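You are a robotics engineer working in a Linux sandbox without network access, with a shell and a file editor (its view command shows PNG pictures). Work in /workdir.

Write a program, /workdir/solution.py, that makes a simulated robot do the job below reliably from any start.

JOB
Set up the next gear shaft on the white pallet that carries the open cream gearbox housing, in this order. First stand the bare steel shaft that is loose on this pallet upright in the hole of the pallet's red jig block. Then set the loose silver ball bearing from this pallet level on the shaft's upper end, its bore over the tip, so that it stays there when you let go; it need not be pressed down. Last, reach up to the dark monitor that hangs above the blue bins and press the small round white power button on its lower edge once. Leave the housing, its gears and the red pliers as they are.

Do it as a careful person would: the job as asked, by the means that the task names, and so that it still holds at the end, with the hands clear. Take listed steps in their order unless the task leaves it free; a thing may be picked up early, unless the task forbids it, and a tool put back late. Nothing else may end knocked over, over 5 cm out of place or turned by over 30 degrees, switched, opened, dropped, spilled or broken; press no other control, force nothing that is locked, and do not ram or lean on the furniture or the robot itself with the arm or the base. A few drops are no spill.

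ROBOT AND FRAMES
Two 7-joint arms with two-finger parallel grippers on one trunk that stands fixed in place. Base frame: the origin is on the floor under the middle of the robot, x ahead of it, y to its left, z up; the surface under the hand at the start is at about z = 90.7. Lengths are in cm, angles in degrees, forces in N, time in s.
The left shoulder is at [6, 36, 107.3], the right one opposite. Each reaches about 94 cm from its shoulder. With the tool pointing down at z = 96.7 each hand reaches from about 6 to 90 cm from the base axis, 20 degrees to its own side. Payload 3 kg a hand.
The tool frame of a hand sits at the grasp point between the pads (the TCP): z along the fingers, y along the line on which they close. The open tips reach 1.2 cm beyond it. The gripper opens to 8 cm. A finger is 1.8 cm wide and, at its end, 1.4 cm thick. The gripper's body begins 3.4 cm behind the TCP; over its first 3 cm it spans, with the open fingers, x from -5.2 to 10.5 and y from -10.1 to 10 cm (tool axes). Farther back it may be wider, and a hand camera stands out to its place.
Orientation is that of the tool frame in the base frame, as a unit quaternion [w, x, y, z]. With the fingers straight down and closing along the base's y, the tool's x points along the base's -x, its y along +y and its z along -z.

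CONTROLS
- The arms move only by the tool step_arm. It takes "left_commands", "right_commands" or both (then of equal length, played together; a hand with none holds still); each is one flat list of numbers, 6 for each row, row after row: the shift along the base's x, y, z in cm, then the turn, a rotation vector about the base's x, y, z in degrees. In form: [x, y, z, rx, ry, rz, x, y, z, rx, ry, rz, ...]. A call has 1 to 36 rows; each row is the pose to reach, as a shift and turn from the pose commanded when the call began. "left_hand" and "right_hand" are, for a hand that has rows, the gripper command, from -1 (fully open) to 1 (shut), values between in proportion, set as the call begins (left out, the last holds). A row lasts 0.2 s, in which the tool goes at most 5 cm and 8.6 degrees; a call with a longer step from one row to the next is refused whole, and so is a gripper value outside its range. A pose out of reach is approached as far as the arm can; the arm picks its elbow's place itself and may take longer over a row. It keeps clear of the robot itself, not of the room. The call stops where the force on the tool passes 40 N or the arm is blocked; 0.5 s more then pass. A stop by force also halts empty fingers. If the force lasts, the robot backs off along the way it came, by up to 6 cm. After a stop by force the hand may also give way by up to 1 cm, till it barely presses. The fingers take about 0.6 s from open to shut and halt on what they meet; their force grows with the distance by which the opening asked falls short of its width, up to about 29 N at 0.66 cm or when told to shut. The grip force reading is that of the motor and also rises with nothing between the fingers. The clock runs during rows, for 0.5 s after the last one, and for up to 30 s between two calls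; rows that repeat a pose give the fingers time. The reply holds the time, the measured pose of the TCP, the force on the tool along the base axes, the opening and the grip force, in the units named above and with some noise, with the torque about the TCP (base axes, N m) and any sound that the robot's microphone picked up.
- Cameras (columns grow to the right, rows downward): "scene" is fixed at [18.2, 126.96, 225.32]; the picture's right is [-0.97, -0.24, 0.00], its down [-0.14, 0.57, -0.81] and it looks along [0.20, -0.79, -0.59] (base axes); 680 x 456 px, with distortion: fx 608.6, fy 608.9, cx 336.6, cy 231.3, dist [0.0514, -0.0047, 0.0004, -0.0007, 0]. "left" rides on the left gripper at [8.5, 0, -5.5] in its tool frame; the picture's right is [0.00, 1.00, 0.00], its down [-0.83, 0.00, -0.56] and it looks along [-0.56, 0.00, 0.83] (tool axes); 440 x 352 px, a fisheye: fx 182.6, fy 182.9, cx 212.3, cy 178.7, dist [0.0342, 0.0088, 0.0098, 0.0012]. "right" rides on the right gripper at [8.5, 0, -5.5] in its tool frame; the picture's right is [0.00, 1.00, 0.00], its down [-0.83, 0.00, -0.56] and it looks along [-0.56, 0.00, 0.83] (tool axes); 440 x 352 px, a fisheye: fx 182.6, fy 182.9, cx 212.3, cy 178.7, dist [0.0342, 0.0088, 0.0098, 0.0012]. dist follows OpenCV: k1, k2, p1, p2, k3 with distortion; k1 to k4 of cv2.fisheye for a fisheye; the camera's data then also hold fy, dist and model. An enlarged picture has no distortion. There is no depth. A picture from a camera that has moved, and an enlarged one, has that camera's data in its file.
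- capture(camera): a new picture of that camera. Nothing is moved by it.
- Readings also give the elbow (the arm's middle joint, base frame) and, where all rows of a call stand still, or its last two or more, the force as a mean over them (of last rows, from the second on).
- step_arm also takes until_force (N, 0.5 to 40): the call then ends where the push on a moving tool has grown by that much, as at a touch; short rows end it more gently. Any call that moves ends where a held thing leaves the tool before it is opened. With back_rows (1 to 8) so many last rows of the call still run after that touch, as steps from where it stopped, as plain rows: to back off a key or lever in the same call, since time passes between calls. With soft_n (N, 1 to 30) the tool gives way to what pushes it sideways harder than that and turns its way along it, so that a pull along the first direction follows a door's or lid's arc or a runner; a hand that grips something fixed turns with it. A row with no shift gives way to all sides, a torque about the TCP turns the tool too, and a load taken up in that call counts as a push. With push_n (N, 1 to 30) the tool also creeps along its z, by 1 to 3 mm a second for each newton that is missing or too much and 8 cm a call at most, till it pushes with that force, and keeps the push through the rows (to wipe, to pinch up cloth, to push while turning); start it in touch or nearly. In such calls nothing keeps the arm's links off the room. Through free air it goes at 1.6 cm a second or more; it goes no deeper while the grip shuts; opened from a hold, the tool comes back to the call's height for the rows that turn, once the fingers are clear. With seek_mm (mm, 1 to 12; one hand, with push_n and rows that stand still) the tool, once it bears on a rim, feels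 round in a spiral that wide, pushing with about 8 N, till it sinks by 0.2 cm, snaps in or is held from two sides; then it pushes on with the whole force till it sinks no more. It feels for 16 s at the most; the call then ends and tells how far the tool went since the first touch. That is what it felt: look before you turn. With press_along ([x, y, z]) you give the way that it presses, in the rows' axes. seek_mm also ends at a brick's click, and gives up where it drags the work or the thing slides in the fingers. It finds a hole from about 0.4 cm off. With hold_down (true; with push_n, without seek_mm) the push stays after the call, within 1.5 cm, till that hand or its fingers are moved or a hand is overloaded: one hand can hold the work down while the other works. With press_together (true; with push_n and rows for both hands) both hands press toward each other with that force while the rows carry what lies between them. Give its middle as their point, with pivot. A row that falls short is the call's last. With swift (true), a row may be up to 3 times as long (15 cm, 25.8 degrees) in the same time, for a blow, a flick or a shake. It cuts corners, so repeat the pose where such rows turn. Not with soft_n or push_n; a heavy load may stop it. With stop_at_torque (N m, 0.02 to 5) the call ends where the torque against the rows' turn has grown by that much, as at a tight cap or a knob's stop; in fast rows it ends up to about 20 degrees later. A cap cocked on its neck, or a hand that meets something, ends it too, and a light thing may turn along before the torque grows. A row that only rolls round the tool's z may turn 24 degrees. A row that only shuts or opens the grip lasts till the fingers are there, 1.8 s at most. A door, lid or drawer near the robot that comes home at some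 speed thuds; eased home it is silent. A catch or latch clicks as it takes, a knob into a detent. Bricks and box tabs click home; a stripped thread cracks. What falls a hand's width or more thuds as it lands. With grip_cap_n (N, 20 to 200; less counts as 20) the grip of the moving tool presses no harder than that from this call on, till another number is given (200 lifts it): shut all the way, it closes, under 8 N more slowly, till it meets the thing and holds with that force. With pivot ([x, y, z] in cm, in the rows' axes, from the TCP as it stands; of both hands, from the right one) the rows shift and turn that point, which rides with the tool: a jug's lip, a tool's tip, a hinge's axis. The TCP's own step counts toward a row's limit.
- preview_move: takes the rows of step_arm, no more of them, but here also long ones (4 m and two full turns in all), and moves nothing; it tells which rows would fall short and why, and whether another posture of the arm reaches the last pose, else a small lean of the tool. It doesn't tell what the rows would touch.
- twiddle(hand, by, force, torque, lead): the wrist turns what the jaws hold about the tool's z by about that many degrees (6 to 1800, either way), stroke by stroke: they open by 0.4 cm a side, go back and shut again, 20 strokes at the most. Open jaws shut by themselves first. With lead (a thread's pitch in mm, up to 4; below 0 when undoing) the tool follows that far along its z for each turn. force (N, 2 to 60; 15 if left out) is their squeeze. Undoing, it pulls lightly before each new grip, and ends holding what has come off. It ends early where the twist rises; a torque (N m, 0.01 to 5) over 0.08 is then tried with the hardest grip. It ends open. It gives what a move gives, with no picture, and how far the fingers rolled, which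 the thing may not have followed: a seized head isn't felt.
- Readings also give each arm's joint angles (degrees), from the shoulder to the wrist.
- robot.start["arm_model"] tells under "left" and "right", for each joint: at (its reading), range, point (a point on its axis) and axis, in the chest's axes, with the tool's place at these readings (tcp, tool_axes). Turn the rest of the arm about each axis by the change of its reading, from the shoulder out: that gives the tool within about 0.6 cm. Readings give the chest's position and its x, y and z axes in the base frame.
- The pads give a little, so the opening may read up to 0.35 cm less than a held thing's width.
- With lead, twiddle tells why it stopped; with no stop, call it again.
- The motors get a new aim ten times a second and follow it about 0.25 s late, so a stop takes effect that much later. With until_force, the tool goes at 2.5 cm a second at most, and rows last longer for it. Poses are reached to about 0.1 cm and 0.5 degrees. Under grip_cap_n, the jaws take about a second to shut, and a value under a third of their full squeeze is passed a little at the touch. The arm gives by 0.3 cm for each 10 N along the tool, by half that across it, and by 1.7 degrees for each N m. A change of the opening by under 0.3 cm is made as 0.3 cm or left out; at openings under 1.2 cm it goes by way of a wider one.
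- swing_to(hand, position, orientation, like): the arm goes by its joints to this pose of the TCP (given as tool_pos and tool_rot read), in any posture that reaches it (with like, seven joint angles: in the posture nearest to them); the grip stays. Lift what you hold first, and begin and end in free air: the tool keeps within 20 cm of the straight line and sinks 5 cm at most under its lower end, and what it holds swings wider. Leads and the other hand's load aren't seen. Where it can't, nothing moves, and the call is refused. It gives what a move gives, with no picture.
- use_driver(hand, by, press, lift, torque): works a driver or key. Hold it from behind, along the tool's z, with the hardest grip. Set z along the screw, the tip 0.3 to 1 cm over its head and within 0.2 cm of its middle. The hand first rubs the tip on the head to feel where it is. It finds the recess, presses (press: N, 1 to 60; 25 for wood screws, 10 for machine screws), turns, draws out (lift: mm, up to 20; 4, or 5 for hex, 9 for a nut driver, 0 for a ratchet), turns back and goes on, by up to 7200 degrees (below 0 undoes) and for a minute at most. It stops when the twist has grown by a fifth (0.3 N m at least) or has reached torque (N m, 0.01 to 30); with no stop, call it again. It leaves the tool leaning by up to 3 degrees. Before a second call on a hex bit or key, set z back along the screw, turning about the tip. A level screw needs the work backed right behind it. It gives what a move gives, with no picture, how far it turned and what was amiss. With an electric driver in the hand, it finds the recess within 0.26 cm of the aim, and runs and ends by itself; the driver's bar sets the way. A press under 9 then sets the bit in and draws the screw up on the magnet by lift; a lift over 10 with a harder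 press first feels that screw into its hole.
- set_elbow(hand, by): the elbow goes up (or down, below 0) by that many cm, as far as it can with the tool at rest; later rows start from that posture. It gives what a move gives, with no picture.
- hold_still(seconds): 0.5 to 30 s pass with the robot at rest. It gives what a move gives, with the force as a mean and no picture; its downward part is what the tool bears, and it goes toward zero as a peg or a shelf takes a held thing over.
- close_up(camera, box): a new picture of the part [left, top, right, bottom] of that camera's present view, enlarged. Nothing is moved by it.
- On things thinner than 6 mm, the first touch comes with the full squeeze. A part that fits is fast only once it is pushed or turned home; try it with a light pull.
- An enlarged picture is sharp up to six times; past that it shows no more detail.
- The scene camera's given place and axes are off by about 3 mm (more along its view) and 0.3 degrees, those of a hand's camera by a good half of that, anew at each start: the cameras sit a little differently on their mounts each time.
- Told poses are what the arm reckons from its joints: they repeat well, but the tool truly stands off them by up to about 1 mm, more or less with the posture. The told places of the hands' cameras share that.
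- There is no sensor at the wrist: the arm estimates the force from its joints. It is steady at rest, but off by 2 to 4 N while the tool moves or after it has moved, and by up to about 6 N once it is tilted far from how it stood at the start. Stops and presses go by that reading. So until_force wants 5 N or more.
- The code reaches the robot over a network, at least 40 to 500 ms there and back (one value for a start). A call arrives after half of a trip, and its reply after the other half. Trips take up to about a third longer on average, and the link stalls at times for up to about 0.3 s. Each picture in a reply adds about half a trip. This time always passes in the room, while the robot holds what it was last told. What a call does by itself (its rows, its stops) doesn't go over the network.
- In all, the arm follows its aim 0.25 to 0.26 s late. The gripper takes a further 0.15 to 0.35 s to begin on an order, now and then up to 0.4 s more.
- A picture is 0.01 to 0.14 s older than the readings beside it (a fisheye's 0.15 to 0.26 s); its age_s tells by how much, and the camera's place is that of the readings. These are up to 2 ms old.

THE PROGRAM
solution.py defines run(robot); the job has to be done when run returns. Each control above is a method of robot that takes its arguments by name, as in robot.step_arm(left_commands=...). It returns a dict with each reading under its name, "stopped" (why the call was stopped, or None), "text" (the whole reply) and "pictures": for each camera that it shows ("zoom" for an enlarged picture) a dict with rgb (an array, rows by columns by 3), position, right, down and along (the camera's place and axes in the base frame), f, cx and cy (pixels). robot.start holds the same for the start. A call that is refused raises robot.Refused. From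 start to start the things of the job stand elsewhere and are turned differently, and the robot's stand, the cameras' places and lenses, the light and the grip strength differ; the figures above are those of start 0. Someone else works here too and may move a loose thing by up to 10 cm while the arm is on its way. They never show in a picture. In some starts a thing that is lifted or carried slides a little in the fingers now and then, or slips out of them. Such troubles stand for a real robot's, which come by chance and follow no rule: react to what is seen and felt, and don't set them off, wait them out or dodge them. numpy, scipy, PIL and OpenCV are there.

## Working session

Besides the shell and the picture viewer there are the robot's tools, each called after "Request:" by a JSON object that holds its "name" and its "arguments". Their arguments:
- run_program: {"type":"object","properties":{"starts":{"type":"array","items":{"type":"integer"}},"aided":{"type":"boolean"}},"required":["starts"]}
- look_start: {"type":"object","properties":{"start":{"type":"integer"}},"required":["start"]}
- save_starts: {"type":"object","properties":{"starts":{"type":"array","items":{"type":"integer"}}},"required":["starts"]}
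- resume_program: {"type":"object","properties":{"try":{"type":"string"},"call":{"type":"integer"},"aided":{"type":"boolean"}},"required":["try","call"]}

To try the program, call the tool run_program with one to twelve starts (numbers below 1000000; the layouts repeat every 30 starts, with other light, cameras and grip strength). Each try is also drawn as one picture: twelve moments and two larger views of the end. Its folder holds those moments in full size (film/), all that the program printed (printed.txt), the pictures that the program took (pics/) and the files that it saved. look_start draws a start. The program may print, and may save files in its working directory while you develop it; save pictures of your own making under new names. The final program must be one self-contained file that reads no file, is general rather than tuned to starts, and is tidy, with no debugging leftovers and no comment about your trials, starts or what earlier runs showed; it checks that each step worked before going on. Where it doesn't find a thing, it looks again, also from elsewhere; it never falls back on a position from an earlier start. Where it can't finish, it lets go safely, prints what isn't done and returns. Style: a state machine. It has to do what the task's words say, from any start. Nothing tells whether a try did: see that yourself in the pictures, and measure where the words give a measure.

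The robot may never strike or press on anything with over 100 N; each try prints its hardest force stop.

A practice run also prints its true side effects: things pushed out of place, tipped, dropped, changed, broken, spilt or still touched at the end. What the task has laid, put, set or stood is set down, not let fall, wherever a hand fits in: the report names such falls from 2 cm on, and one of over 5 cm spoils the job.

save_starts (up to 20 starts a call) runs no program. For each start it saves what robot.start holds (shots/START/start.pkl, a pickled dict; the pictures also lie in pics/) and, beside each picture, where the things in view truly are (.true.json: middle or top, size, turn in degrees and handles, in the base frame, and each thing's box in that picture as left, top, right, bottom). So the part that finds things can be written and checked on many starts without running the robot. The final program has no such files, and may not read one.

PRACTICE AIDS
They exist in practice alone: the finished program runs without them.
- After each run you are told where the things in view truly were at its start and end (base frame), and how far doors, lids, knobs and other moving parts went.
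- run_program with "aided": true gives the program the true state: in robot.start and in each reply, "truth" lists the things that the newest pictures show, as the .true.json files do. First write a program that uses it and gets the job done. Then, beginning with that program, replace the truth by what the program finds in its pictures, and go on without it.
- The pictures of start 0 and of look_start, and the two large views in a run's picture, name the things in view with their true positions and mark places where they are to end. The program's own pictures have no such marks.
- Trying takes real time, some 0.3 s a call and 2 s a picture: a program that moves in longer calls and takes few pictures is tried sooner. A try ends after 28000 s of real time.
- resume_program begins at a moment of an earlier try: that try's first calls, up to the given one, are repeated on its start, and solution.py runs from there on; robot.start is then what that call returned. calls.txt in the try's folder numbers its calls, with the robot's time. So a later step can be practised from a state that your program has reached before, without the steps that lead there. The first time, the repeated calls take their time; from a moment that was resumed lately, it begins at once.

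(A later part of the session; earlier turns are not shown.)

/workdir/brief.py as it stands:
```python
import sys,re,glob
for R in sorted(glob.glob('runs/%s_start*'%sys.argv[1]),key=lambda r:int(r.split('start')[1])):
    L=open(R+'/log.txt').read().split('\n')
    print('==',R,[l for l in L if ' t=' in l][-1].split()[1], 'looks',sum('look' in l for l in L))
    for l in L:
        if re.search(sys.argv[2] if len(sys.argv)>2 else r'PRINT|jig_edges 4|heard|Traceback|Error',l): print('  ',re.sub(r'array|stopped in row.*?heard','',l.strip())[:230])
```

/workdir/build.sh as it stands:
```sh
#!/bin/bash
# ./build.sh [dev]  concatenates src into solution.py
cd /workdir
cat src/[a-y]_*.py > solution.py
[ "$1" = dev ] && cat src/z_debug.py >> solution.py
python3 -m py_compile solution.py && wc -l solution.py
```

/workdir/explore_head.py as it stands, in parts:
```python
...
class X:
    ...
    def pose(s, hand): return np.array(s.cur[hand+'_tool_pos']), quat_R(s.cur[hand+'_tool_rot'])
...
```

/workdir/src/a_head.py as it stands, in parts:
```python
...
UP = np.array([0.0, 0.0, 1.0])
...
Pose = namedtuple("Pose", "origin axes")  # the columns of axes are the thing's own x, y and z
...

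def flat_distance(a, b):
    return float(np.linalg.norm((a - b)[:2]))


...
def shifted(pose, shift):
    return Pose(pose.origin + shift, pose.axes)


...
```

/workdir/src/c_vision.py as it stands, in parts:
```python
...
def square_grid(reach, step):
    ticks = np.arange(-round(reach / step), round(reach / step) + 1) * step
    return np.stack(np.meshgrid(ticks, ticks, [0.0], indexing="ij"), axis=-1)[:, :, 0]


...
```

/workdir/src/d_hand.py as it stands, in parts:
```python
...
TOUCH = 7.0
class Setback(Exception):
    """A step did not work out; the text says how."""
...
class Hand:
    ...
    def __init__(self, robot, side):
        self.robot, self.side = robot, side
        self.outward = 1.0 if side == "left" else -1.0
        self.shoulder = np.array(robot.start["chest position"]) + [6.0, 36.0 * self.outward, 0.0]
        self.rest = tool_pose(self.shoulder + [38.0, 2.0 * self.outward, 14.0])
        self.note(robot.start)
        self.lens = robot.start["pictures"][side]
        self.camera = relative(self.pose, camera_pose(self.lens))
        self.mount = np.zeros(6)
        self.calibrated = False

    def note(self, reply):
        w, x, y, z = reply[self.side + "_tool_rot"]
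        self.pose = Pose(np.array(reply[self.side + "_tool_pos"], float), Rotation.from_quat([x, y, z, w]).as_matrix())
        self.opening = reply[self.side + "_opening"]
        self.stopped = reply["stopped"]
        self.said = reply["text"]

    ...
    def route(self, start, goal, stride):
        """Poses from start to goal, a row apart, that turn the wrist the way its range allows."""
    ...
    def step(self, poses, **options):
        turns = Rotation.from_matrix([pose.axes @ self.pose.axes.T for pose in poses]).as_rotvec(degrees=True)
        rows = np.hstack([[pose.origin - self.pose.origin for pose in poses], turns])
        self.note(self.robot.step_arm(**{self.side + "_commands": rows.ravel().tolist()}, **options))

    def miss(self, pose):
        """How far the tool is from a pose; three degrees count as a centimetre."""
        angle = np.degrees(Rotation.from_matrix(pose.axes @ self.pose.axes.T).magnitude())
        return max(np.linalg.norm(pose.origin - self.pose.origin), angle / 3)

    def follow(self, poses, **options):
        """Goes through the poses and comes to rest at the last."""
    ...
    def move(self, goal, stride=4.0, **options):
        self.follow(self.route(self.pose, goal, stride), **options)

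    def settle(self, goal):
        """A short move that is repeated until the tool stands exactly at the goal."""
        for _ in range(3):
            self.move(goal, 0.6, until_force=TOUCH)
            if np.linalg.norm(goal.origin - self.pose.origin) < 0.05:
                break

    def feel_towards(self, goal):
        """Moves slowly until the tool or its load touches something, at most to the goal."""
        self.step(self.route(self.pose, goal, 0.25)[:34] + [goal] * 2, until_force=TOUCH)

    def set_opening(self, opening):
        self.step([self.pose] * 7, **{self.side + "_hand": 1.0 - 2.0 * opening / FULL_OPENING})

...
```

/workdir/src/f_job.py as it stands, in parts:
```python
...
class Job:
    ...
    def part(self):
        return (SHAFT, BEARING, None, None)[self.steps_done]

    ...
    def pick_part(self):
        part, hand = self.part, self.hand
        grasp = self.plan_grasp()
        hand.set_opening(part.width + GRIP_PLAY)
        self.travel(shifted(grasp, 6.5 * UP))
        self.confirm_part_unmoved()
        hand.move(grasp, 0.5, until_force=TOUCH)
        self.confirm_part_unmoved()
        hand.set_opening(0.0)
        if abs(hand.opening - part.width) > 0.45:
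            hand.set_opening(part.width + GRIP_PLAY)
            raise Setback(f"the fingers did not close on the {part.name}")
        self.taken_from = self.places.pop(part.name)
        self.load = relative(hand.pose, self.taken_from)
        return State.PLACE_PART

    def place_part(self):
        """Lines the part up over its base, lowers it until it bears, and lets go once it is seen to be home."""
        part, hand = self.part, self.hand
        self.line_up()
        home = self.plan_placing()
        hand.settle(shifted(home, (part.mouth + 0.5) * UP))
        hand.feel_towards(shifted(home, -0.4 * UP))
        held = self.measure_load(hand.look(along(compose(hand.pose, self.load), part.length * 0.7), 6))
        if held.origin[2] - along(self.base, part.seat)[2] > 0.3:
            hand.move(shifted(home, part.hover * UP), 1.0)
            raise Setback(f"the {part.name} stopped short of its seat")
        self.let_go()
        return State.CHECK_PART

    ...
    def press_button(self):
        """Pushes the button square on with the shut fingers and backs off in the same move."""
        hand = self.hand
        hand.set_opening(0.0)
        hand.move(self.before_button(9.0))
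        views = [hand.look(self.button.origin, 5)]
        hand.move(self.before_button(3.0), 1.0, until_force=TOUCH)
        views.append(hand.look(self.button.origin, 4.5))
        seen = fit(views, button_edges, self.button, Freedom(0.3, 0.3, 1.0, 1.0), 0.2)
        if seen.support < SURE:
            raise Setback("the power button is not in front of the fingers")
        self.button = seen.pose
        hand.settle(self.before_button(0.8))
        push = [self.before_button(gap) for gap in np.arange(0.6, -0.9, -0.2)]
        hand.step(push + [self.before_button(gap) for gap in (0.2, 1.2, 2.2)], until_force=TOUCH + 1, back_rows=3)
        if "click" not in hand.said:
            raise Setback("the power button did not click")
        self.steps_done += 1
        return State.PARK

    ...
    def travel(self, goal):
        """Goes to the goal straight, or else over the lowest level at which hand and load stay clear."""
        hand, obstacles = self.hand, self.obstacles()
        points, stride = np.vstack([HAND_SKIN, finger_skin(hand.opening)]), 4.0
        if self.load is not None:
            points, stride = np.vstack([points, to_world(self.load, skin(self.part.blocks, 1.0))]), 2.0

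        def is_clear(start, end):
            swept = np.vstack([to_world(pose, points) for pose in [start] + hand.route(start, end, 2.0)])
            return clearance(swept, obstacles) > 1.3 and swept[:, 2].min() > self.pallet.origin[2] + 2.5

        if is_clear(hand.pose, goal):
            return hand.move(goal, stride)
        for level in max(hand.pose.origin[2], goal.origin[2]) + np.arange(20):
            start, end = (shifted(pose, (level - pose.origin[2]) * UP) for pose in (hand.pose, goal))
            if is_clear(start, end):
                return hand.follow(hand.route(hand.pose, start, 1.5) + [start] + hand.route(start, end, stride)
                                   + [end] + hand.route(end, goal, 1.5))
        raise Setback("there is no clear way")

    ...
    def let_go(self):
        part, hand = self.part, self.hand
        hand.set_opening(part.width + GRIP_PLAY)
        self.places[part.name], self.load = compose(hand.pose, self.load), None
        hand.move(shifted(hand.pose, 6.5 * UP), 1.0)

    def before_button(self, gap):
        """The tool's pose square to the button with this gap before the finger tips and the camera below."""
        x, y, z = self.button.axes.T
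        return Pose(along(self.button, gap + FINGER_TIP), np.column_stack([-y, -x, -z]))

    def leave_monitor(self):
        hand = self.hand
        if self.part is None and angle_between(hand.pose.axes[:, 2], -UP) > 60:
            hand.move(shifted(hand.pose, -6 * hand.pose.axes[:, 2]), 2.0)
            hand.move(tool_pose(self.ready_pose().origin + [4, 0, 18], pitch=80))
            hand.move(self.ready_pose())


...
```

```bash
cd /workdir
python3 - <<'EOF'
import re
def sub(f,a,b,n=1):
    s=open(f).read(); assert s.count(a)>=1,(f,a); 
    if n==1: assert s.count(a)==1,(f,a,s.count(a))
    open(f,'w').write(s.replace(a,b))
H='src/d_hand.py'
sub(H,'''        self.note(robot.start)
        self.lens''','''        self.note(robot.start)
        self.aim = self.pose  # the pose that the arm was last told; it rests a hair off it
        self.lens''')
sub(H,'''        turns = Rotation.from_matrix([pose.axes @ self.pose.axes.T for pose in poses]).as_rotvec(degrees=True)
        rows = np.hstack([[pose.origin - self.pose.origin for pose in poses], turns])
        self.note(self.robot.step_arm(**{self.side + "_commands": rows.ravel().tolist()}, **options))

    def miss(self, pose):
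        """How far the tool is from a pose; three degrees count as a centimetre."""
        angle = np.degrees(Rotation.from_matrix(pose.axes @ self.pose.axes.T).magnitude())
        return max(np.linalg.norm(pose.origin - self.pose.origin), angle / 3)
''','''        turns = Rotation.from_matrix([pose.axes @ self.aim.axes.T for pose in poses]).as_rotvec(degrees=True)
        rows = np.hstack([[pose.origin - self.aim.origin for pose in poses], turns])
        self.note(self.robot.step_arm(**{self.side + "_commands": rows.ravel().tolist()}, **options))
        goal, now = poses[-1], self.pose
        self.aim = Pose(np.where(np.abs(goal.origin - now.origin) < 0.14, goal.origin, now.origin),
                        goal.axes if angle_off(goal, now) < 0.8 else now.axes)

    def miss(self, pose):
        """How far the tool is from a pose; three degrees count as a centimetre."""
        return max(np.linalg.norm(pose.origin - self.pose.origin), angle_off(pose, self.pose) / 3)
''')
sub(H,'''        self.follow(self.route(self.pose, goal, stride), **options)

    def settle(self, goal):
        """A short move that is repeated until the tool stands exactly at the goal."""
        for _ in range(3):
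            self.move(goal, 0.6, until_force=TOUCH)
            if np.linalg.norm(goal.origin - self.pose.origin) < 0.05:
                break
''','''        self.follow(self.route(self.aim, goal, stride), **options)

    def creep(self, goal):
        """A slow move close to things, which stops at a touch."""
        self.move(goal, 0.5, until_force=TOUCH)
''')
sub(H,'''self.route(self.pose, goal, 0.25)[:34]''','''self.route(self.aim, goal, 0.25)[:34]''')
sub(H,'''self.step([self.pose] * 7''','''self.step([self.aim] * 7''')
sub('src/a_head.py','''def flat_distance(a, b):''','''def angle_off(a, b):
    """The angle of the turn that takes one pose's axes into another's."""
    return float(np.degrees(Rotation.from_matrix(a.axes @ b.axes.T).magnitude()))


def flat_distance(a, b):''')
V='src/c_vision.py'
sub(V,'''    ticks = np.arange(-round(reach / step), round(reach / step) + 1) * step
''','''    count = np.ceil(reach / step - 1e-6)
    ticks = np.arange(-count, count + 1) * step
''')
J='src/f_job.py'
sub(J,'hand.settle(','hand.creep(',2)
sub(J,'''        hand.move(grasp, 0.5, until_force=TOUCH)
''','''        hand.feel_towards(grasp)
        if hand.miss(grasp) > 0.5:
            raise Setback(f"the fingers met something on their way to the {part.name}")
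''')
sub(J,'''        if is_clear(hand.pose, goal):
            return hand.move(goal, stride)
        for level in max(hand.pose.origin[2], goal.origin[2]) + np.arange(20):
            start, end = (shifted(pose, (level - pose.origin[2]) * UP) for pose in (hand.pose, goal))
            if is_clear(start, end):
                return hand.follow(hand.route(hand.pose, start, 1.5)''','''        if is_clear(hand.aim, goal):
            return hand.move(goal, stride)
        low, high = sorted([hand.aim.origin[2], goal.origin[2]])
        for level in np.concatenate([np.linspace(high, low, 4), high + np.arange(1, 20)]):
            start, end = (shifted(pose, (level - pose.origin[2]) * UP) for pose in (hand.aim, goal))
            if is_clear(start, end):
                return hand.follow(hand.route(hand.aim, start, 1.5)''')
sub(J,'hand.move(shifted(hand.pose, 6.5 * UP), 1.0)','hand.move(shifted(hand.aim, 6.5 * UP), 1.0)')
sub(J,'hand.move(shifted(hand.pose, -6 * hand.pose.axes[:, 2]), 2.0)','hand.move(shifted(hand.aim, -6 * hand.aim.axes[:, 2]), 2.0)')
sub(J,'hand.move(self.before_button(3.0), 1.0, until_force=TOUCH)','hand.creep(self.before_button(3.0))')
sub(H,'self.step(self.route(self.aim, goal, 0.25)[:34] + [goal] * 2, until_force=TOUCH)','''stride = max(0.25, np.linalg.norm(goal.origin - self.aim.origin) / 20)
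        self.step(self.route(self.aim, goal, stride) + [goal] * 2, until_force=TOUCH)''')
EOF
./build.sh dev
```

```text
1155 solution.py
```

Request:
{"name": "run_program", "arguments": {"starts": [8,10,11,12,5,6,13,14], "aided": true}}

```text
start 8: the program ran to its end; ended at 187 s after 90 calls; force stops 0; side effects: none; picture: runs/012_start8/film.png
truly, at the start (base frame, cm): steel shaft middle [64.8, -3.9, 97.4], turned 86.0 degrees; near jig's hole top [56.8, -1.4, 92.8], turned -175.0 degrees; ball bearing middle [60.5, 8.8, 92.7], turned -46.0 degrees; mouth of the shaft's upper journal top [64.8, -3.9, 101.9], turned 86.0 degrees; oil bottle middle [83.2, -22.2, 126.3], turned -180.0 degrees; parts bin middle [94.4, -36.0, 129.4], turned -180.0 degrees; thumb screw middle [61.5, 64.3, 100.8], turned 180.0 degrees; cross screwdriver middle [72.0, 48.0, 93.5], turned -172.0 degrees; parts bin middle [91.9, -11.5, 129.4], turned 180.0 degrees; track roller middle [63.6, -34.2, 88.0], turned to 0.0 degrees (shut 0.0, open 360.0); track roller middle [63.6, -38.7, 88.0], turned to 0.0 degrees (shut 0.0, open 360.0); track roller middle [63.6, -29.6, 88.0], turned to 0.0 degrees (shut 0.0, open 360.0); track roller middle [63.6, 29.5, 88.0], turned to 0.0 degrees (shut 0.0, open 360.0); track roller middle [63.6, -43.3, 88.0], turned to 0.0 degrees (shut 0.0, open 360.0); pliers handle middle [46.9, 17.0, 92.6], turned to 30.0 degrees (shut 0.0, open 38.0); parts bin middle [94.4, -39.0, 108.9], turned -180.0 degrees
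truly, at the end (base frame, cm): steel shaft middle [56.8, -1.3, 98.2], turned 86.0 degrees; near jig's hole top [56.8, -1.4, 92.8], turned -175.0 degrees; ball bearing middle [56.8, -1.3, 103.4], turned -56.0 degrees; mouth of the shaft's upper journal top [56.8, -1.3, 102.7], turned 86.0 degrees; monitor power button middle [77.0, 2.3, 146.6], slid to -0.0 (shut 0.0, open 0.2); gearbox cover middle [41.4, -66.8, 102.9], turned -180.0 degrees; pliers handle middle [46.9, 17.0, 92.6], turned to 30.0 degrees (shut 0.0, open 38.0); track roller middle [31.0, -38.7, 88.0], turned to 0.0 degrees (shut 0.0, open 360.0); track roller middle [31.0, -34.2, 88.0], turned to 0.0 degrees (shut 0.0, open 360.0); track roller middle [31.0, -43.3, 88.0], turned to 0.0 degrees (shut 0.0, open 360.0); track roller middle [31.0, -29.6, 88.0], turned to 0.0 degrees (shut 0.0, open 360.0); track roller middle [31.0, 29.5, 88.0], turned to 0.0 degrees (shut 0.0, open 360.0); track roller middle [31.0, -47.8, 88.0], turned to 0.0 degrees (shut 0.0, open 360.0); thumb screw middle [61.5, 64.3, 100.8], turned 180.0 degrees; circlip pliers middle [45.7, 12.8, 92.6], turned -33.0 degrees; track roller middle [31.0, -25.1, 88.0], turned to 0.0 degrees (shut 0.0, open 360.0)
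truly, parts that move: track roller turns from 0 (shut) to 360 (open) degrees: 0 at the start, 0 to 0 on the way, 0 at the end; track roller turns from 0 (shut) to 360 (open) degrees: 0 at the start, 0 to 0 on the way, 0 at the end; track roller turns from 0 (shut) to 360 (open) degrees: 0 at the start, 0 to 0 on the way, 0 at the end; track roller turns from 0 (shut) to 360 (open) degrees: 0 at the start, 0 to 0 on the way, 0 at the end; track roller turns from 0 (shut) to 360 (open) degrees: 0 at the start, 0 to 0 on the way, 0 at the end; pliers handle turns from 0 (shut) to 38 (open) degrees: 30 at the start, 30 to 30 on the way, 30 at the end; track roller turns from 0 (shut) to 360 (open) degrees: 0 at the start, 0 to 0 on the way, 0 at the end; track roller turns from 0 (shut) to 360 (open) degrees: 0 at the start, 0 to 0 on the way, 0 at the end

start 10: the program ran to its end; ended at 173 s after 79 calls; force stops 0; side effects: none; picture: runs/012_start10/film.png
truly, at the start (base frame, cm): steel shaft middle [45.1, -15.4, 97.4], turned 119.0 degrees; near jig's hole top [56.7, -16.4, 92.8], turned -2.0 degrees; ball bearing middle [56.1, 4.6, 92.7], turned 121.0 degrees; mouth of the shaft's upper journal top [45.1, -15.4, 101.9], turned 119.0 degrees; monitor power button middle [72.0, -7.7, 146.6], slid to -0.0 (shut 0.0, open 0.2); oil bottle middle [78.2, -32.2, 126.3], turned -180.0 degrees; nut middle [84.7, -25.0, 124.7], turned 165.0 degrees; nut middle [84.8, -22.5, 124.7], turned 142.0 degrees; nut middle [84.8, -20.3, 124.7], turned 119.0 degrees; circlip middle [87.9, -44.2, 124.4], turned 170.0 degrees; nut middle [87.2, -25.1, 124.7], turned 73.0 degrees; nut middle [84.5, -18.2, 124.7], turned 96.0 degrees; nut middle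 [87.0, -22.7, 124.7], turned 50.0 degrees; circlip middle [87.8, -48.2, 124.4], turned 100.0 degrees; parts bin middle [86.9, -21.5, 129.4], turned 180.0 degrees; nut middle [87.1, -20.3, 124.7], turned 27.0 degrees
truly, at the end (base frame, cm): steel shaft middle [56.7, -16.4, 98.2], turned 119.0 degrees; near jig's hole top [56.7, -16.4, 92.8], turned -1.0 degrees; ball bearing middle [56.7, -16.4, 103.4], turned 121.0 degrees; mouth of the shaft's upper journal top [56.7, -16.4, 102.7], turned 119.0 degrees; monitor power button middle [72.0, -7.7, 146.6], slid to -0.0 (shut 0.0, open 0.2); thumb screw middle [56.5, 54.3, 100.8], turned 180.0 degrees; input shaft middle [34.9, -14.3, 99.8], turned to 0.0 degrees (shut 0.0, open 360.0); small gear assembly middle [34.5, -14.3, 99.8], turned -180.0 degrees; gearbox cover middle [56.5, 64.1, 102.9], turned 180.0 degrees; oil bottle middle [78.2, -32.2, 126.3], turned -180.0 degrees; oil bottle cap middle [78.2, -32.2, 130.2], turned -180.0 degrees; track roller middle [58.6, -39.6, 88.0], turned to 0.0 degrees (shut 0.0, open 360.0); track roller middle [58.6, -35.1, 88.0], turned to 0.0 degrees (shut 0.0, open 360.0); track roller middle [58.6, -44.2, 88.0], turned to 0.0 degrees (shut 0.0, open 360.0); cross screwdriver middle [67.0, 38.0, 93.5], turned -172.0 degrees; finished output shaft middle [56.4, 65.5, 99.8], turned to 0.0 degrees (shut 0.0, open 360.0)
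truly, parts that move: monitor power button slides from 0 (shut) to 2 (open) mm: -0 at the start, -0 to -0 on the way, -0 at the end; input shaft turns from 0 (shut) to 360 (open) degrees: -0 at the start, -0 to -0 on the way, 0 at the end; track roller turns from 0 (shut) to 360 (open) degrees: 0 at the start, 0 to 0 on the way, 0 at the end; track roller turns from 0 (shut) to 360 (open) degrees: 0 at the start, 0 to 0 on the way, 0 at the end; track roller turns from 0 (shut) to 360 (open) degrees: 0 at the start, 0 to 0 on the way, 0 at the end; track roller turns from 0 (shut) to 360 (open) degrees: 0 at the start, 0 to 0 on the way, 0 at the end; press ram slides from 0 (shut) to 61 (open) mm: -0 at the start, -0 to -0 on the way, -0 at the end; track roller turns from 0 (shut) to 360 (open) degrees: 0 at the start, 0 to 0 on the way, 0 at the end

start 11: the program ran to its end; ended at 275 s after 125 calls; force stops 0; side effects: none; picture: runs/012_start11/film.png
truly, at the start (base frame, cm): steel shaft middle [55.7, -15.8, 97.4], turned 21.0 degrees; near jig's hole top [57.2, -1.1, 92.8], turned 180.0 degrees; ball bearing middle [61.5, 10.5, 92.7], turned -18.0 degrees; mouth of the shaft's upper journal top [55.7, -15.8, 101.9], turned 21.0 degrees; thumb screw middle [61.5, 59.3, 100.8], turned 180.0 degrees; parts bin middle [94.4, -41.0, 129.4], turned -180.0 degrees; 4 mm hex driver bit middle [84.4, 19.7, 108.2], turned -180.0 degrees; 5 mm hex driver bit middle [84.4, 18.1, 108.2], turned -180.0 degrees; parts bin middle [91.9, -16.5, 129.4], turned 180.0 degrees; cross screwdriver middle [72.0, 43.0, 93.5], turned -172.0 degrees; track roller middle [63.6, -34.6, 88.0], turned to 0.0 degrees (shut 0.0, open 360.0); track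 roller middle [63.6, -39.2, 88.0], turned to 0.0 degrees (shut 0.0, open 360.0); track roller middle [63.6, -30.1, 88.0], turned to 0.0 degrees (shut 0.0, open 360.0); gearbox cover middle [61.5, 69.1, 102.9], turned 180.0 degrees; track roller middle [63.6, -43.7, 88.0], turned to 0.0 degrees (shut 0.0, open 360.0); press ram middle [97.5, 51.5, 121.4], slid to -0.0 (shut 0.0, open 6.1)
truly, at the end (base frame, cm): steel shaft middle [57.2, -1.1, 98.2], turned 21.0 degrees; near jig's hole top [57.2, -1.1, 92.8], turned 180.0 degrees; ball bearing middle [57.2, -1.1, 103.4], turned -18.0 degrees; mouth of the shaft's upper journal top [57.2, -1.1, 102.7], turned 21.0 degrees; monitor power button middle [77.0, -2.7, 146.6], slid to -0.0 (shut 0.0, open 0.2); thumb screw middle [61.5, 59.3, 100.8], turned 180.0 degrees; track roller middle [31.0, -39.2, 88.0], turned to 0.0 degrees (shut 0.0, open 360.0); track roller middle [31.0, -34.6, 88.0], turned to 0.0 degrees (shut 0.0, open 360.0); input shaft middle [39.9, -9.3, 99.8], turned to 0.0 degrees (shut 0.0, open 360.0); small gear assembly middle [39.5, -9.3, 99.8], turned 180.0 degrees; track roller middle [31.0, -43.7, 88.0], turned to 0.0 degrees (shut 0.0, open 360.0); track roller middle [31.0, -30.1, 88.0], turned to 0.0 degrees (shut 0.0, open 360.0); track roller middle [31.0, -48.3, 88.0], turned to 0.0 degrees (shut 0.0, open 360.0); track roller middle [31.0, -25.5, 88.0], turned to 0.0 degrees (shut 0.0, open 360.0); track roller middle [31.0, 24.5, 88.0], turned to 0.0 degrees (shut 0.0, open 360.0); gearbox cover middle [41.4, -71.8, 102.9], turned -180.0 degrees
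truly, parts that move: track roller turns from 0 (shut) to 360 (open) degrees: 0 at the start, 0 to 0 on the way, 0 at the end; track roller turns from 0 (shut) to 360 (open) degrees: 0 at the start, 0 to 0 on the way, 0 at the end; track roller turns from 0 (shut) to 360 (open) degrees: 0 at the start, 0 to 0 on the way, 0 at the end; track roller turns from 0 (shut) to 360 (open) degrees: 0 at the start, 0 to 0 on the way, 0 at the end; press ram slides from 0 (shut) to 61 (open) mm: -0 at the start, -0 to -0 on the way, -0 at the end; track roller turns from 0 (shut) to 360 (open) degrees: 0 at the start, 0 to 0 on the way, 0 at the end; track roller turns from 0 (shut) to 360 (open) degrees: 0 at the start, 0 to 0 on the way, 0 at the end; input shaft turns from 0 (shut) to 360 (open) degrees: -0 at the start, -0 to -0 on the way, 0 at the end
Setback in FIND_BUTTON: the power button is not in sight
Setback in FIND_BUTTON: the power button is not in sight

start 12: the program ran to its end; ended at 152 s after 79 calls; force stops 0; side effects: none; picture: runs/012_start12/film.png
truly, at the start (base frame, cm): steel shaft middle [62.8, -16.6, 97.4], turned -129.0 degrees; near jig's hole top [60.3, -7.1, 92.8], turned -4.0 degrees; ball bearing middle [57.7, 3.5, 92.7], turned -61.0 degrees; mouth of the shaft's upper journal top [62.8, -16.6, 101.9], turned -129.0 degrees; thumb screw middle [61.5, 49.3, 100.8], turned 180.0 degrees; gearbox cover middle [61.5, 59.1, 102.9], turned 180.0 degrees; parts bin middle [91.9, -26.5, 129.4], turned 180.0 degrees; input shaft middle [39.9, -19.3, 99.8], turned to -0.0 degrees (shut 0.0, open 360.0); small gear assembly middle [39.5, -19.3, 99.8], turned -180.0 degrees; finished output shaft middle [61.4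, 60.5, 99.8], turned to 0.0 degrees (shut 0.0, open 360.0); cross screwdriver middle [72.0, 33.0, 93.5], turned -172.0 degrees; parts bin middle [94.4, -51.0, 129.4], turned -180.0 degrees; parts bin middle [91.9, -15.0, 129.4], turned -180.0 degrees; press ram middle [97.5, 41.5, 121.4], slid to -0.0 (shut 0.0, open 6.1); gearbox housing middle [61.5, 59.1, 95.9], turned 180.0 degrees; large gear assembly middle [39.5, -12.7, 99.8], turned -180.0 degrees
truly, at the end (base frame, cm): steel shaft middle [60.3, -7.1, 98.2], turned -129.0 degrees; near jig's hole top [60.3, -7.1, 92.8], turned -4.0 degrees; ball bearing middle [60.3, -7.1, 103.4], turned -61.0 degrees; mouth of the shaft's upper journal top [60.3, -7.1, 102.7], turned -129.0 degrees; monitor power button middle [77.0, -12.7, 146.6], slid to -0.0 (shut 0.0, open 0.2); thumb screw middle [61.5, 49.3, 100.8], turned 180.0 degrees; input shaft middle [39.9, -19.3, 99.8], turned to 0.0 degrees (shut 0.0, open 360.0); small gear assembly middle [39.5, -19.3, 99.8], turned -180.0 degrees; gearbox cover middle [61.5, 59.1, 102.9], turned 180.0 degrees; large gear assembly middle [39.5, -12.7, 99.8], turned -180.0 degrees; output shaft middle [39.4, -12.7, 99.8], turned to 0.0 degrees (shut 0.0, open 360.0); gearbox housing middle [39.5, -14.0, 95.9], turned -180.0 degrees; finished output shaft middle [61.4, 60.5, 99.8], turned to 0.0 degrees (shut 0.0, open 360.0); track roller middle [31.0, -40.1, 88.0], turned to 0.0 degrees (shut 0.0, open 360.0); track roller middle [31.0, -35.5, 88.0], turned to 0.0 degrees (shut 0.0, open 360.0); track roller middle [31.0, -44.6, 88.0], turned to 0.0 degrees (shut 0.0, open 360.0)
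truly, parts that move: input shaft turns from 0 (shut) to 360 (open) degrees: -0 at the start, -0 to -0 on the way, 0 at the end; finished output shaft turns from 0 (shut) to 360 (open) degrees: 0 at the start, 0 to 0 on the way, 0 at the end; press ram slides from 0 (shut) to 61 (open) mm: -0 at the start, -0 to -0 on the way, -0 at the end; output shaft turns from 0 (shut) to 360 (open) degrees: 0 at the start, 0 to 0 on the way, 0 at the end; track roller turns from 0 (shut) to 360 (open) degrees: 0 at the start, 0 to 0 on the way, 0 at the end; track roller turns from 0 (shut) to 360 (open) degrees: 0 at the start, 0 to 0 on the way, 0 at the end; track roller turns from 0 (shut) to 360 (open) degrees: 0 at the start, 0 to 0 on the way, 0 at the end; track roller turns from 0 (shut) to 360 (open) degrees: 0 at the start, 0 to 0 on the way, 0 at the end

start 5: the program ran to its end; ended at 199 s after 91 calls; force stops 0; side effects: none; picture: runs/012_start5/film.png
truly, at the start (base frame, cm): steel shaft middle [57.6, -10.7, 97.4], turned -18.0 degrees; near jig's hole top [64.7, 1.7, 92.8], turned 1.0 degrees; ball bearing middle [64.0, 14.4, 92.7], turned 177.0 degrees; mouth of the shaft's upper journal top [57.6, -10.7, 101.9], turned -18.0 degrees; oil bottle middle [88.2, -27.2, 126.3], turned -180.0 degrees; thumb screw middle [66.5, 59.3, 100.8], turned 180.0 degrees; 4 mm hex driver bit middle [89.4, 19.7, 108.2], turned -180.0 degrees; input shaft middle [44.9, -9.3, 99.8], turned to -0.0 degrees (shut 0.0, open 360.0); small gear assembly middle [44.5, -9.3, 99.8], turned -180.0 degrees; 5 mm hex driver bit middle [89.4, 18.1, 108.2], turned -180.0 degrees; parts bin middle [99.4, -41.0, 129.4], turned -180.0 degrees; cross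 screwdriver middle [77.0, 43.0, 93.5], turned -172.0 degrees; track roller middle [68.6, -34.6, 88.0], turned to 0.0 degrees (shut 0.0, open 360.0); track roller middle [68.6, -39.2, 88.0], turned to 0.0 degrees (shut 0.0, open 360.0); track roller middle [68.6, -30.1, 88.0], turned to 0.0 degrees (shut 0.0, open 360.0); gearbox cover middle [66.5, 69.1, 102.9], turned 180.0 degrees
truly, at the end (base frame, cm): steel shaft middle [64.8, 1.7, 98.2], turned -18.0 degrees; near jig's hole top [64.7, 1.7, 92.8], turned 1.0 degrees; ball bearing middle [64.8, 1.7, 103.4], turned 177.0 degrees; mouth of the shaft's upper journal top [64.8, 1.7, 102.7], turned -18.0 degrees; monitor power button middle [82.0, -2.7, 146.6], slid to -0.0 (shut 0.0, open 0.2); track roller middle [36.0, -39.2, 88.0], turned to 0.0 degrees (shut 0.0, open 360.0); track roller middle [36.0, -34.6, 88.0], turned to 0.0 degrees (shut 0.0, open 360.0); track roller middle [36.0, -43.7, 88.0], turned to 0.0 degrees (shut 0.0, open 360.0); track roller middle [36.0, -30.1, 88.0], turned to 0.0 degrees (shut 0.0, open 360.0); small gear assembly middle [44.5, -9.3, 99.8], turned 180.0 degrees; track roller middle [36.0, -48.3, 88.0], turned to 0.0 degrees (shut 0.0, open 360.0); input shaft middle [44.9, -9.3, 99.8], turned to 0.0 degrees (shut 0.0, open 360.0); track roller middle [36.0, -25.5, 88.0], turned to 0.0 degrees (shut 0.0, open 360.0); thumb screw middle [66.5, 59.3, 100.8], turned 180.0 degrees; track roller middle [36.0, 24.5, 88.0], turned to 0.0 degrees (shut 0.0, open 360.0); track roller middle [36.0, -52.8, 88.0], turned to 0.0 degrees (shut 0.0, open 360.0)
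truly, parts that move: input shaft turns from 0 (shut) to 360 (open) degrees: -0 at the start, -0 to -0 on the way, 0 at the end; track roller turns from 0 (shut) to 360 (open) degrees: 0 at the start, 0 to 0 on the way, 0 at the end; track roller turns from 0 (shut) to 360 (open) degrees: 0 at the start, 0 to 0 on the way, 0 at the end; track roller turns from 0 (shut) to 360 (open) degrees: 0 at the start, 0 to 0 on the way, 0 at the end; track roller turns from 0 (shut) to 360 (open) degrees: 0 at the start, 0 to 0 on the way, 0 at the end; track roller turns from 0 (shut) to 360 (open) degrees: 0 at the start, 0 to 0 on the way, 0 at the end; track roller turns from 0 (shut) to 360 (open) degrees: 0 at the start, 0 to 0 on the way, 0 at the end; track roller turns from 0 (shut) to 360 (open) degrees: 0 at the start, 0 to 0 on the way, 0 at the end

start 6: the program ran to its end; ended at 190 s after 91 calls; force stops 0; side effects: none; picture: runs/012_start6/film.png
truly, at the start (base frame, cm): steel shaft middle [69.9, -13.5, 97.4], turned 97.0 degrees; near jig's hole top [61.5, -5.1, 92.8], turned 168.0 degrees; ball bearing middle [67.4, 4.7, 92.7], turned -97.0 degrees; mouth of the shaft's upper journal top [69.9, -13.5, 101.9], turned 97.0 degrees; oil bottle middle [88.2, -27.2, 126.3], turned -180.0 degrees; thumb screw middle [66.5, 59.3, 100.8], turned 180.0 degrees; input shaft middle [44.9, -9.3, 99.8], turned to -0.0 degrees (shut 0.0, open 360.0); small gear assembly middle [44.5, -9.3, 99.8], turned -180.0 degrees; 5 mm hex driver bit middle [89.4, 18.1, 108.2], turned -180.0 degrees; parts bin middle [99.4, -41.0, 129.4], turned -180.0 degrees; cross screwdriver middle [77.0, 43.0, 93.5], turned -172.0 degrees; track roller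 middle [68.6, -34.6, 88.0], turned to 0.0 degrees (shut 0.0, open 360.0); track roller middle [68.6, -39.2, 88.0], turned to 0.0 degrees (shut 0.0, open 360.0); track roller middle [68.6, -30.1, 88.0], turned to 0.0 degrees (shut 0.0, open 360.0); gearbox cover middle [66.5, 69.1, 102.9], turned 180.0 degrees; track roller middle [68.6, -43.7, 88.0], turned to 0.0 degrees (shut 0.0, open 360.0)
truly, at the end (base frame, cm): steel shaft middle [61.5, -5.0, 98.2], turned 97.0 degrees; near jig's hole top [61.5, -5.1, 92.8], turned 168.0 degrees; ball bearing middle [61.5, -5.0, 103.4], turned -97.0 degrees; mouth of the shaft's upper journal top [61.5, -5.0, 102.7], turned 97.0 degrees; monitor power button middle [82.0, -2.7, 146.6], slid to -0.0 (shut 0.0, open 0.2); track roller middle [36.0, -39.2, 88.0], turned to 0.0 degrees (shut 0.0, open 360.0); track roller middle [36.0, -34.6, 88.0], turned to 0.0 degrees (shut 0.0, open 360.0); track roller middle [36.0, -43.7, 88.0], turned to 0.0 degrees (shut 0.0, open 360.0); track roller middle [36.0, -30.1, 88.0], turned to 0.0 degrees (shut 0.0, open 360.0); track roller middle [36.0, -48.3, 88.0], turned to 0.0 degrees (shut 0.0, open 360.0); small gear assembly middle [44.5, -9.3, 99.8], turned -180.0 degrees; input shaft middle [44.9, -9.3, 99.8], turned to 0.0 degrees (shut 0.0, open 360.0); track roller middle [36.0, -25.5, 88.0], turned to 0.0 degrees (shut 0.0, open 360.0); thumb screw middle [66.5, 59.3, 100.8], turned 180.0 degrees; track roller middle [36.0, 24.5, 88.0], turned to 0.0 degrees (shut 0.0, open 360.0); track roller middle [36.0, -52.8, 88.0], turned to 0.0 degrees (shut 0.0, open 360.0)
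truly, parts that move: input shaft turns from 0 (shut) to 360 (open) degrees: -0 at the start, -0 to -0 on the way, 0 at the end; track roller turns from 0 (shut) to 360 (open) degrees: 0 at the start, 0 to 0 on the way, 0 at the end; track roller turns from 0 (shut) to 360 (open) degrees: 0 at the start, 0 to 0 on the way, 0 at the end; track roller turns from 0 (shut) to 360 (open) degrees: 0 at the start, 0 to 0 on the way, 0 at the end; track roller turns from 0 (shut) to 360 (open) degrees: 0 at the start, 0 to 0 on the way, 0 at the end; track roller turns from 0 (shut) to 360 (open) degrees: 0 at the start, 0 to 0 on the way, 0 at the end; track roller turns from 0 (shut) to 360 (open) degrees: 0 at the start, 0 to 0 on the way, 0 at the end; track roller turns from 0 (shut) to 360 (open) degrees: 0 at the start, 0 to 0 on the way, 0 at the end

start 13: the program ran to its end; ended at 151 s after 77 calls; force stops 0; side effects: none; picture: runs/012_start13/film.png
truly, at the start (base frame, cm): steel shaft middle [64.6, -14.6, 97.4], turned 107.0 degrees; near jig's hole top [65.9, -5.3, 92.8], turned -114.0 degrees; ball bearing middle [67.6, 7.0, 92.7], turned 27.0 degrees; mouth of the shaft's upper journal top [64.6, -14.6, 101.9], turned 107.0 degrees; thumb screw middle [66.5, 54.3, 100.8], turned 180.0 degrees; finished input shaft middle [66.9, 58.9, 99.8], turned to -0.0 degrees (shut 0.0, open 360.0); input shaft middle [44.9, -14.3, 99.8], turned to -0.0 degrees (shut 0.0, open 360.0); small gear assembly middle [44.5, -14.3, 99.8], turned -180.0 degrees; gearbox cover middle [66.5, 64.1, 102.9], turned 180.0 degrees; cross screwdriver middle [77.0, 38.0, 93.5], turned -172.0 degrees; parts bin middle [96.9, -21.5, 129.4], turned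 180.0 degrees; finished output shaft middle [66.4, 65.5, 99.8], turned to 0.0 degrees (shut 0.0, open 360.0); large gear assembly middle [44.5, -7.7, 99.8], turned -180.0 degrees; output shaft middle [44.4, -7.7, 99.8], turned to 0.0 degrees (shut 0.0, open 360.0); track roller middle [68.6, -35.1, 88.0], turned to 0.0 degrees (shut 0.0, open 360.0); parts bin middle [99.4, -46.0, 129.4], turned -180.0 degrees
truly, at the end (base frame, cm): steel shaft middle [65.9, -5.3, 98.2], turned 107.0 degrees; near jig's hole top [65.9, -5.3, 92.8], turned -114.0 degrees; ball bearing middle [65.9, -5.3, 103.4], turned 28.0 degrees; mouth of the shaft's upper journal top [65.9, -5.3, 102.7], turned 107.0 degrees; monitor power button middle [82.0, -7.7, 146.6], slid to -0.0 (shut 0.0, open 0.2); small gear assembly middle [44.5, -14.3, 99.8], turned 180.0 degrees; input shaft middle [44.9, -14.3, 99.8], turned to 0.0 degrees (shut 0.0, open 360.0); thumb screw middle [66.5, 54.3, 100.8], turned 180.0 degrees; track roller middle [36.0, -39.6, 88.0], turned to 0.0 degrees (shut 0.0, open 360.0); track roller middle [36.0, -35.1, 88.0], turned to 0.0 degrees (shut 0.0, open 360.0); track roller middle [36.0, -44.2, 88.0], turned to 0.0 degrees (shut 0.0, open 360.0); track roller middle [36.0, -30.5, 88.0], turned to 0.0 degrees (shut 0.0, open 360.0); track roller middle [36.0, -48.7, 88.0], turned to 0.0 degrees (shut 0.0, open 360.0); track roller middle [36.0, -26.0, 88.0], turned to 0.0 degrees (shut 0.0, open 360.0); output shaft middle [44.4, -7.7, 99.8], turned to 0.0 degrees (shut 0.0, open 360.0); large gear assembly middle [44.5, -7.7, 99.8], turned 180.0 degrees
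truly, parts that move: finished input shaft turns from 0 (shut) to 360 (open) degrees: -0 at the start, -0 to -0 on the way, -0 at the end; input shaft turns from 0 (shut) to 360 (open) degrees: -0 at the start, -0 to -0 on the way, 0 at the end; finished output shaft turns from 0 (shut) to 360 (open) degrees: 0 at the start, 0 to 0 on the way, 0 at the end; output shaft turns from 0 (shut) to 360 (open) degrees: 0 at the start, 0 to 0 on the way, 0 at the end; track roller turns from 0 (shut) to 360 (open) degrees: 0 at the start, 0 to 0 on the way, 0 at the end; track roller turns from 0 (shut) to 360 (open) degrees: 0 at the start, 0 to 0 on the way, 0 at the end; track roller turns from 0 (shut) to 360 (open) degrees: 0 at the start, 0 to 0 on the way, 0 at the end; track roller turns from 0 (shut) to 360 (open) degrees: 0 at the start, 0 to 0 on the way, 0 at the end

start 14: the program ran to its end; ended at 203 s after 91 calls; force stops 0; side effects: none; picture: runs/012_start14/film.png
truly, at the start (base frame, cm): steel shaft middle [61.2, -9.2, 97.4], turned -168.0 degrees; near jig's hole top [66.2, 1.5, 92.8], turned 9.0 degrees; ball bearing middle [66.9, 11.3, 92.7], turned -18.0 degrees; mouth of the shaft's upper journal top [61.2, -9.2, 101.9], turned -168.0 degrees; oil bottle middle [88.2, -27.2, 126.3], turned -180.0 degrees; thumb screw middle [66.5, 59.3, 100.8], turned 180.0 degrees; 4 mm hex driver bit middle [89.4, 19.7, 108.2], turned -180.0 degrees; input shaft middle [44.9, -9.3, 99.8], turned to -0.0 degrees (shut 0.0, open 360.0); small gear assembly middle [44.5, -9.3, 99.8], turned -180.0 degrees; 5 mm hex driver bit middle [89.4, 18.1, 108.2], turned -180.0 degrees; parts bin middle [99.4, -41.0, 129.4], turned -180.0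 degrees; cross screwdriver middle [77.0, 43.0, 93.5], turned -172.0 degrees; track roller middle [68.6, -34.6, 88.0], turned to 0.0 degrees (shut 0.0, open 360.0); track roller middle [68.6, -39.2, 88.0], turned to 0.0 degrees (shut 0.0, open 360.0); track roller middle [68.6, -30.1, 88.0], turned to 0.0 degrees (shut 0.0, open 360.0); gearbox cover middle [66.5, 69.1, 102.9], turned 180.0 degrees
truly, at the end (base frame, cm): steel shaft middle [66.2, 1.5, 98.2], turned -168.0 degrees; near jig's hole top [66.2, 1.5, 92.8], turned 9.0 degrees; ball bearing middle [66.2, 1.5, 103.4], turned -17.0 degrees; mouth of the shaft's upper journal top [66.2, 1.5, 102.7], turned -168.0 degrees; monitor power button middle [82.0, -2.7, 146.6], slid to -0.0 (shut 0.0, open 0.2); track roller middle [36.0, -39.2, 88.0], turned to 0.0 degrees (shut 0.0, open 360.0); track roller middle [36.0, -34.6, 88.0], turned to 0.0 degrees (shut 0.0, open 360.0); track roller middle [36.0, -43.7, 88.0], turned to 0.0 degrees (shut 0.0, open 360.0); track roller middle [36.0, -30.1, 88.0], turned to 0.0 degrees (shut 0.0, open 360.0); track roller middle [36.0, -48.3, 88.0], turned to 0.0 degrees (shut 0.0, open 360.0); small gear assembly middle [44.5, -9.3, 99.8], turned -180.0 degrees; input shaft middle [44.9, -9.3, 99.8], turned to 0.0 degrees (shut 0.0, open 360.0); track roller middle [36.0, -25.5, 88.0], turned to 0.0 degrees (shut 0.0, open 360.0); thumb screw middle [66.5, 59.3, 100.8], turned 180.0 degrees; track roller middle [36.0, 24.5, 88.0], turned to 0.0 degrees (shut 0.0, open 360.0); track roller middle [36.0, -52.8, 88.0], turned to 0.0 degrees (shut 0.0, open 360.0)
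truly, parts that move: input shaft turns from 0 (shut) to 360 (open) degrees: -0 at the start, -0 to -0 on the way, 0 at the end; track roller turns from 0 (shut) to 360 (open) degrees: 0 at the start, 0 to 0 on the way, 0 at the end; track roller turns from 0 (shut) to 360 (open) degrees: 0 at the start, 0 to 0 on the way, 0 at the end; track roller turns from 0 (shut) to 360 (open) degrees: 0 at the start, 0 to 0 on the way, 0 at the end; track roller turns from 0 (shut) to 360 (open) degrees: 0 at the start, 0 to 0 on the way, 0 at the end; track roller turns from 0 (shut) to 360 (open) degrees: 0 at the start, 0 to 0 on the way, 0 at the end; track roller turns from 0 (shut) to 360 (open) degrees: 0 at the start, 0 to 0 on the way, 0 at the end; track roller turns from 0 (shut) to 360 (open) degrees: 0 at the start, 0 to 0 on the way, 0 at the end
```

```bash
cd /workdir; python3 brief.py 012
```

```text
== runs/012_start5 t=199.2 looks 32
   fit04 jig_edges 4 (([64.65,  1.71, 95.72]), 'lean 0.1') support 0.93 [0.98, 0.94, 0.94, 0.85] (([ 0.06, -0.  ,  0.15]), ([-0.06,  0.12,  0.26]))
   fit14 filled_jig_edges 4 (([64.69,  1.81, 95.78]), 'lean 0.2') support 0.90 [0.94, 0.85, 1.0, 0.8] (([ 0.15, -0.23,  0.17]), ([-0.06, -0.01, -0.13]))
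   86 t=186.9 r [ 77.9   -2.04 145.87] yaw -12 tilt 99.6 open 0.0 F [0.4, 0.4, 1.9]  ['a touch in row 8; it went on from row 9', 'heard: click, click']
== runs/012_start6 t=190.2 looks 32
   fit04 jig_edges 4 (([61.48, -4.99, 95.77]), 'lean 0.1') support 0.97 [0.97, 0.97, 0.95, 0.97] (([ 0.12,  0.07, -0.02]), ([-0.13,  0.02, -0.04]))
   fit14 filled_jig_edges 4 (([61.55, -5.12, 95.8 ]), 'lean 0.1') support 0.96 [0.99, 0.88, 0.98, 0.98] (([0.03, 0.14, 0.18]), ([-0.1 , -0.09, -0.07]))
   86 t=178.7 r [ 78.84  -2.05 146.03] yaw -10 tilt 99.1 open 0.0 F [-0.3, 2.9, -2.0]  ['a touch in row 9; it went on from row 10', 'heard: click, click']
== runs/012_start8 t=186.7 looks 32
   fit04 jig_edges 4 (([56.76, -1.34, 95.72]), 'lean 0.0') support 0.92 [0.96, 0.91, 0.9, 0.9] (([0.07, 0.13, 0.08]), ([-0.08,  0.04,  0.18]))
   fit21 filled_jig_edges 4 (([56.8 , -1.37, 95.74]), 'lean 0.2') support 0.82 [0.81, 0.84, 1.0, 0.61] (([-0.04,  0.01, -0.41]), ([-0.1 , -0.12,  0.1 ]))
   85 t=175.5 l [ 72.9    3.18 145.8 ] yaw -15 tilt 99.6 open 0.0 F [1.8, 0.6, -0.9]  ['a touch in row 8; it went on from row 9', 'heard: click']
== runs/012_start10 t=173.2 looks 28
   fit04 jig_edges 4 (([ 56.7 , -16.41,  95.7 ]), 'lean 0.1') support 0.93 [0.95, 0.97, 0.87, 0.94] (([-0.07,  0.1 ,  0.03]), ([-0.08,  0.02,  0.02]))
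   74 t=161.6 r [ 67.86  -7.02 145.82] yaw -12 tilt 100.0 open 0.0 F [4.1, -3.5, -0.7]  ['a touch in row 6; it went on from row 9', 'heard: click, click, click']
== runs/012_start11 t=275.2 looks 48
   fit04 jig_edges 4 (([57.19, -1.04, 95.59]), 'lean 0.2') support 0.93 [0.97, 0.94, 0.94, 0.86] (([-0.04, -0.11,  0.03]), ([-0.11,  0.19, -0.36]))
   PRINT Setback in FIND_BUTTON: the power button is not in sight
   PRINT Setback in FIND_BUTTON: the power button is not in sight
   120 t=262.9 r [ 72.77  -1.82 145.77] yaw -11 tilt 99.2 open 0.0 F [-0.9, 1.2, 1.8]  ['a touch in row 7; it went on from row 9', 'heard: click']
== runs/012_start12 t=152.2 looks 29
   fit04 jig_edges 4 (([60.25, -7.08, 95.76]), 'lean 0.1') support 0.92 [0.95, 0.93, 0.95, 0.86] (([0.05, 0.11, 0.03]), ([-0.12, -0.09,  0.24]))
   74 t=141.5 r [ 72.88 -11.96 145.76] yaw -13 tilt 100.8 open 0.0 F [-2.5, -1.8, -2.3]  ['a touch in row 8; it went on from row 9', 'heard: click, click']
== runs/012_start13 t=150.5 looks 28
   fit04 jig_edges 4 (([65.93, -5.29, 95.75]), 'lean 0.1') support 0.95 [0.95, 0.96, 0.96, 0.92] (([ 0.04,  0.18, -0.24]), ([-0.05,  0.02, -0.05]))
   72 t=139.6 r [ 77.84  -7.05 145.84] yaw -12 tilt 99.4 open 0.0 F [2.5, 0.1, 7.9]  ['a touch in row 7; it went on from row 9', 'heard: click']
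== runs/012_start14 t=202.9 looks 32
   fit04 jig_edges 4 (([66.25,  1.51, 95.73]), 'lean 0.1') support 0.91 [0.96, 0.88, 0.92, 0.89] (([-0.08, -0.11, -0.21]), ([ 0.11,  0.23, -0.04]))
   fit14 filled_jig_edges 4 (([66.22,  1.4 , 95.84]), 'lean 0.1') support 0.92 [0.96, 0.85, 0.97, 0.9] (([ 0.15,  0.03, -0.28]), ([-0.04,  0.09, -0.05]))
   86 t=190.8 r [ 77.86  -1.97 145.88] yaw -12 tilt 99.1 open 0.0 F [0.2, -5.2, 1.0]  ['a touch in row 7; it went on from row 9', 'heard: click']
```

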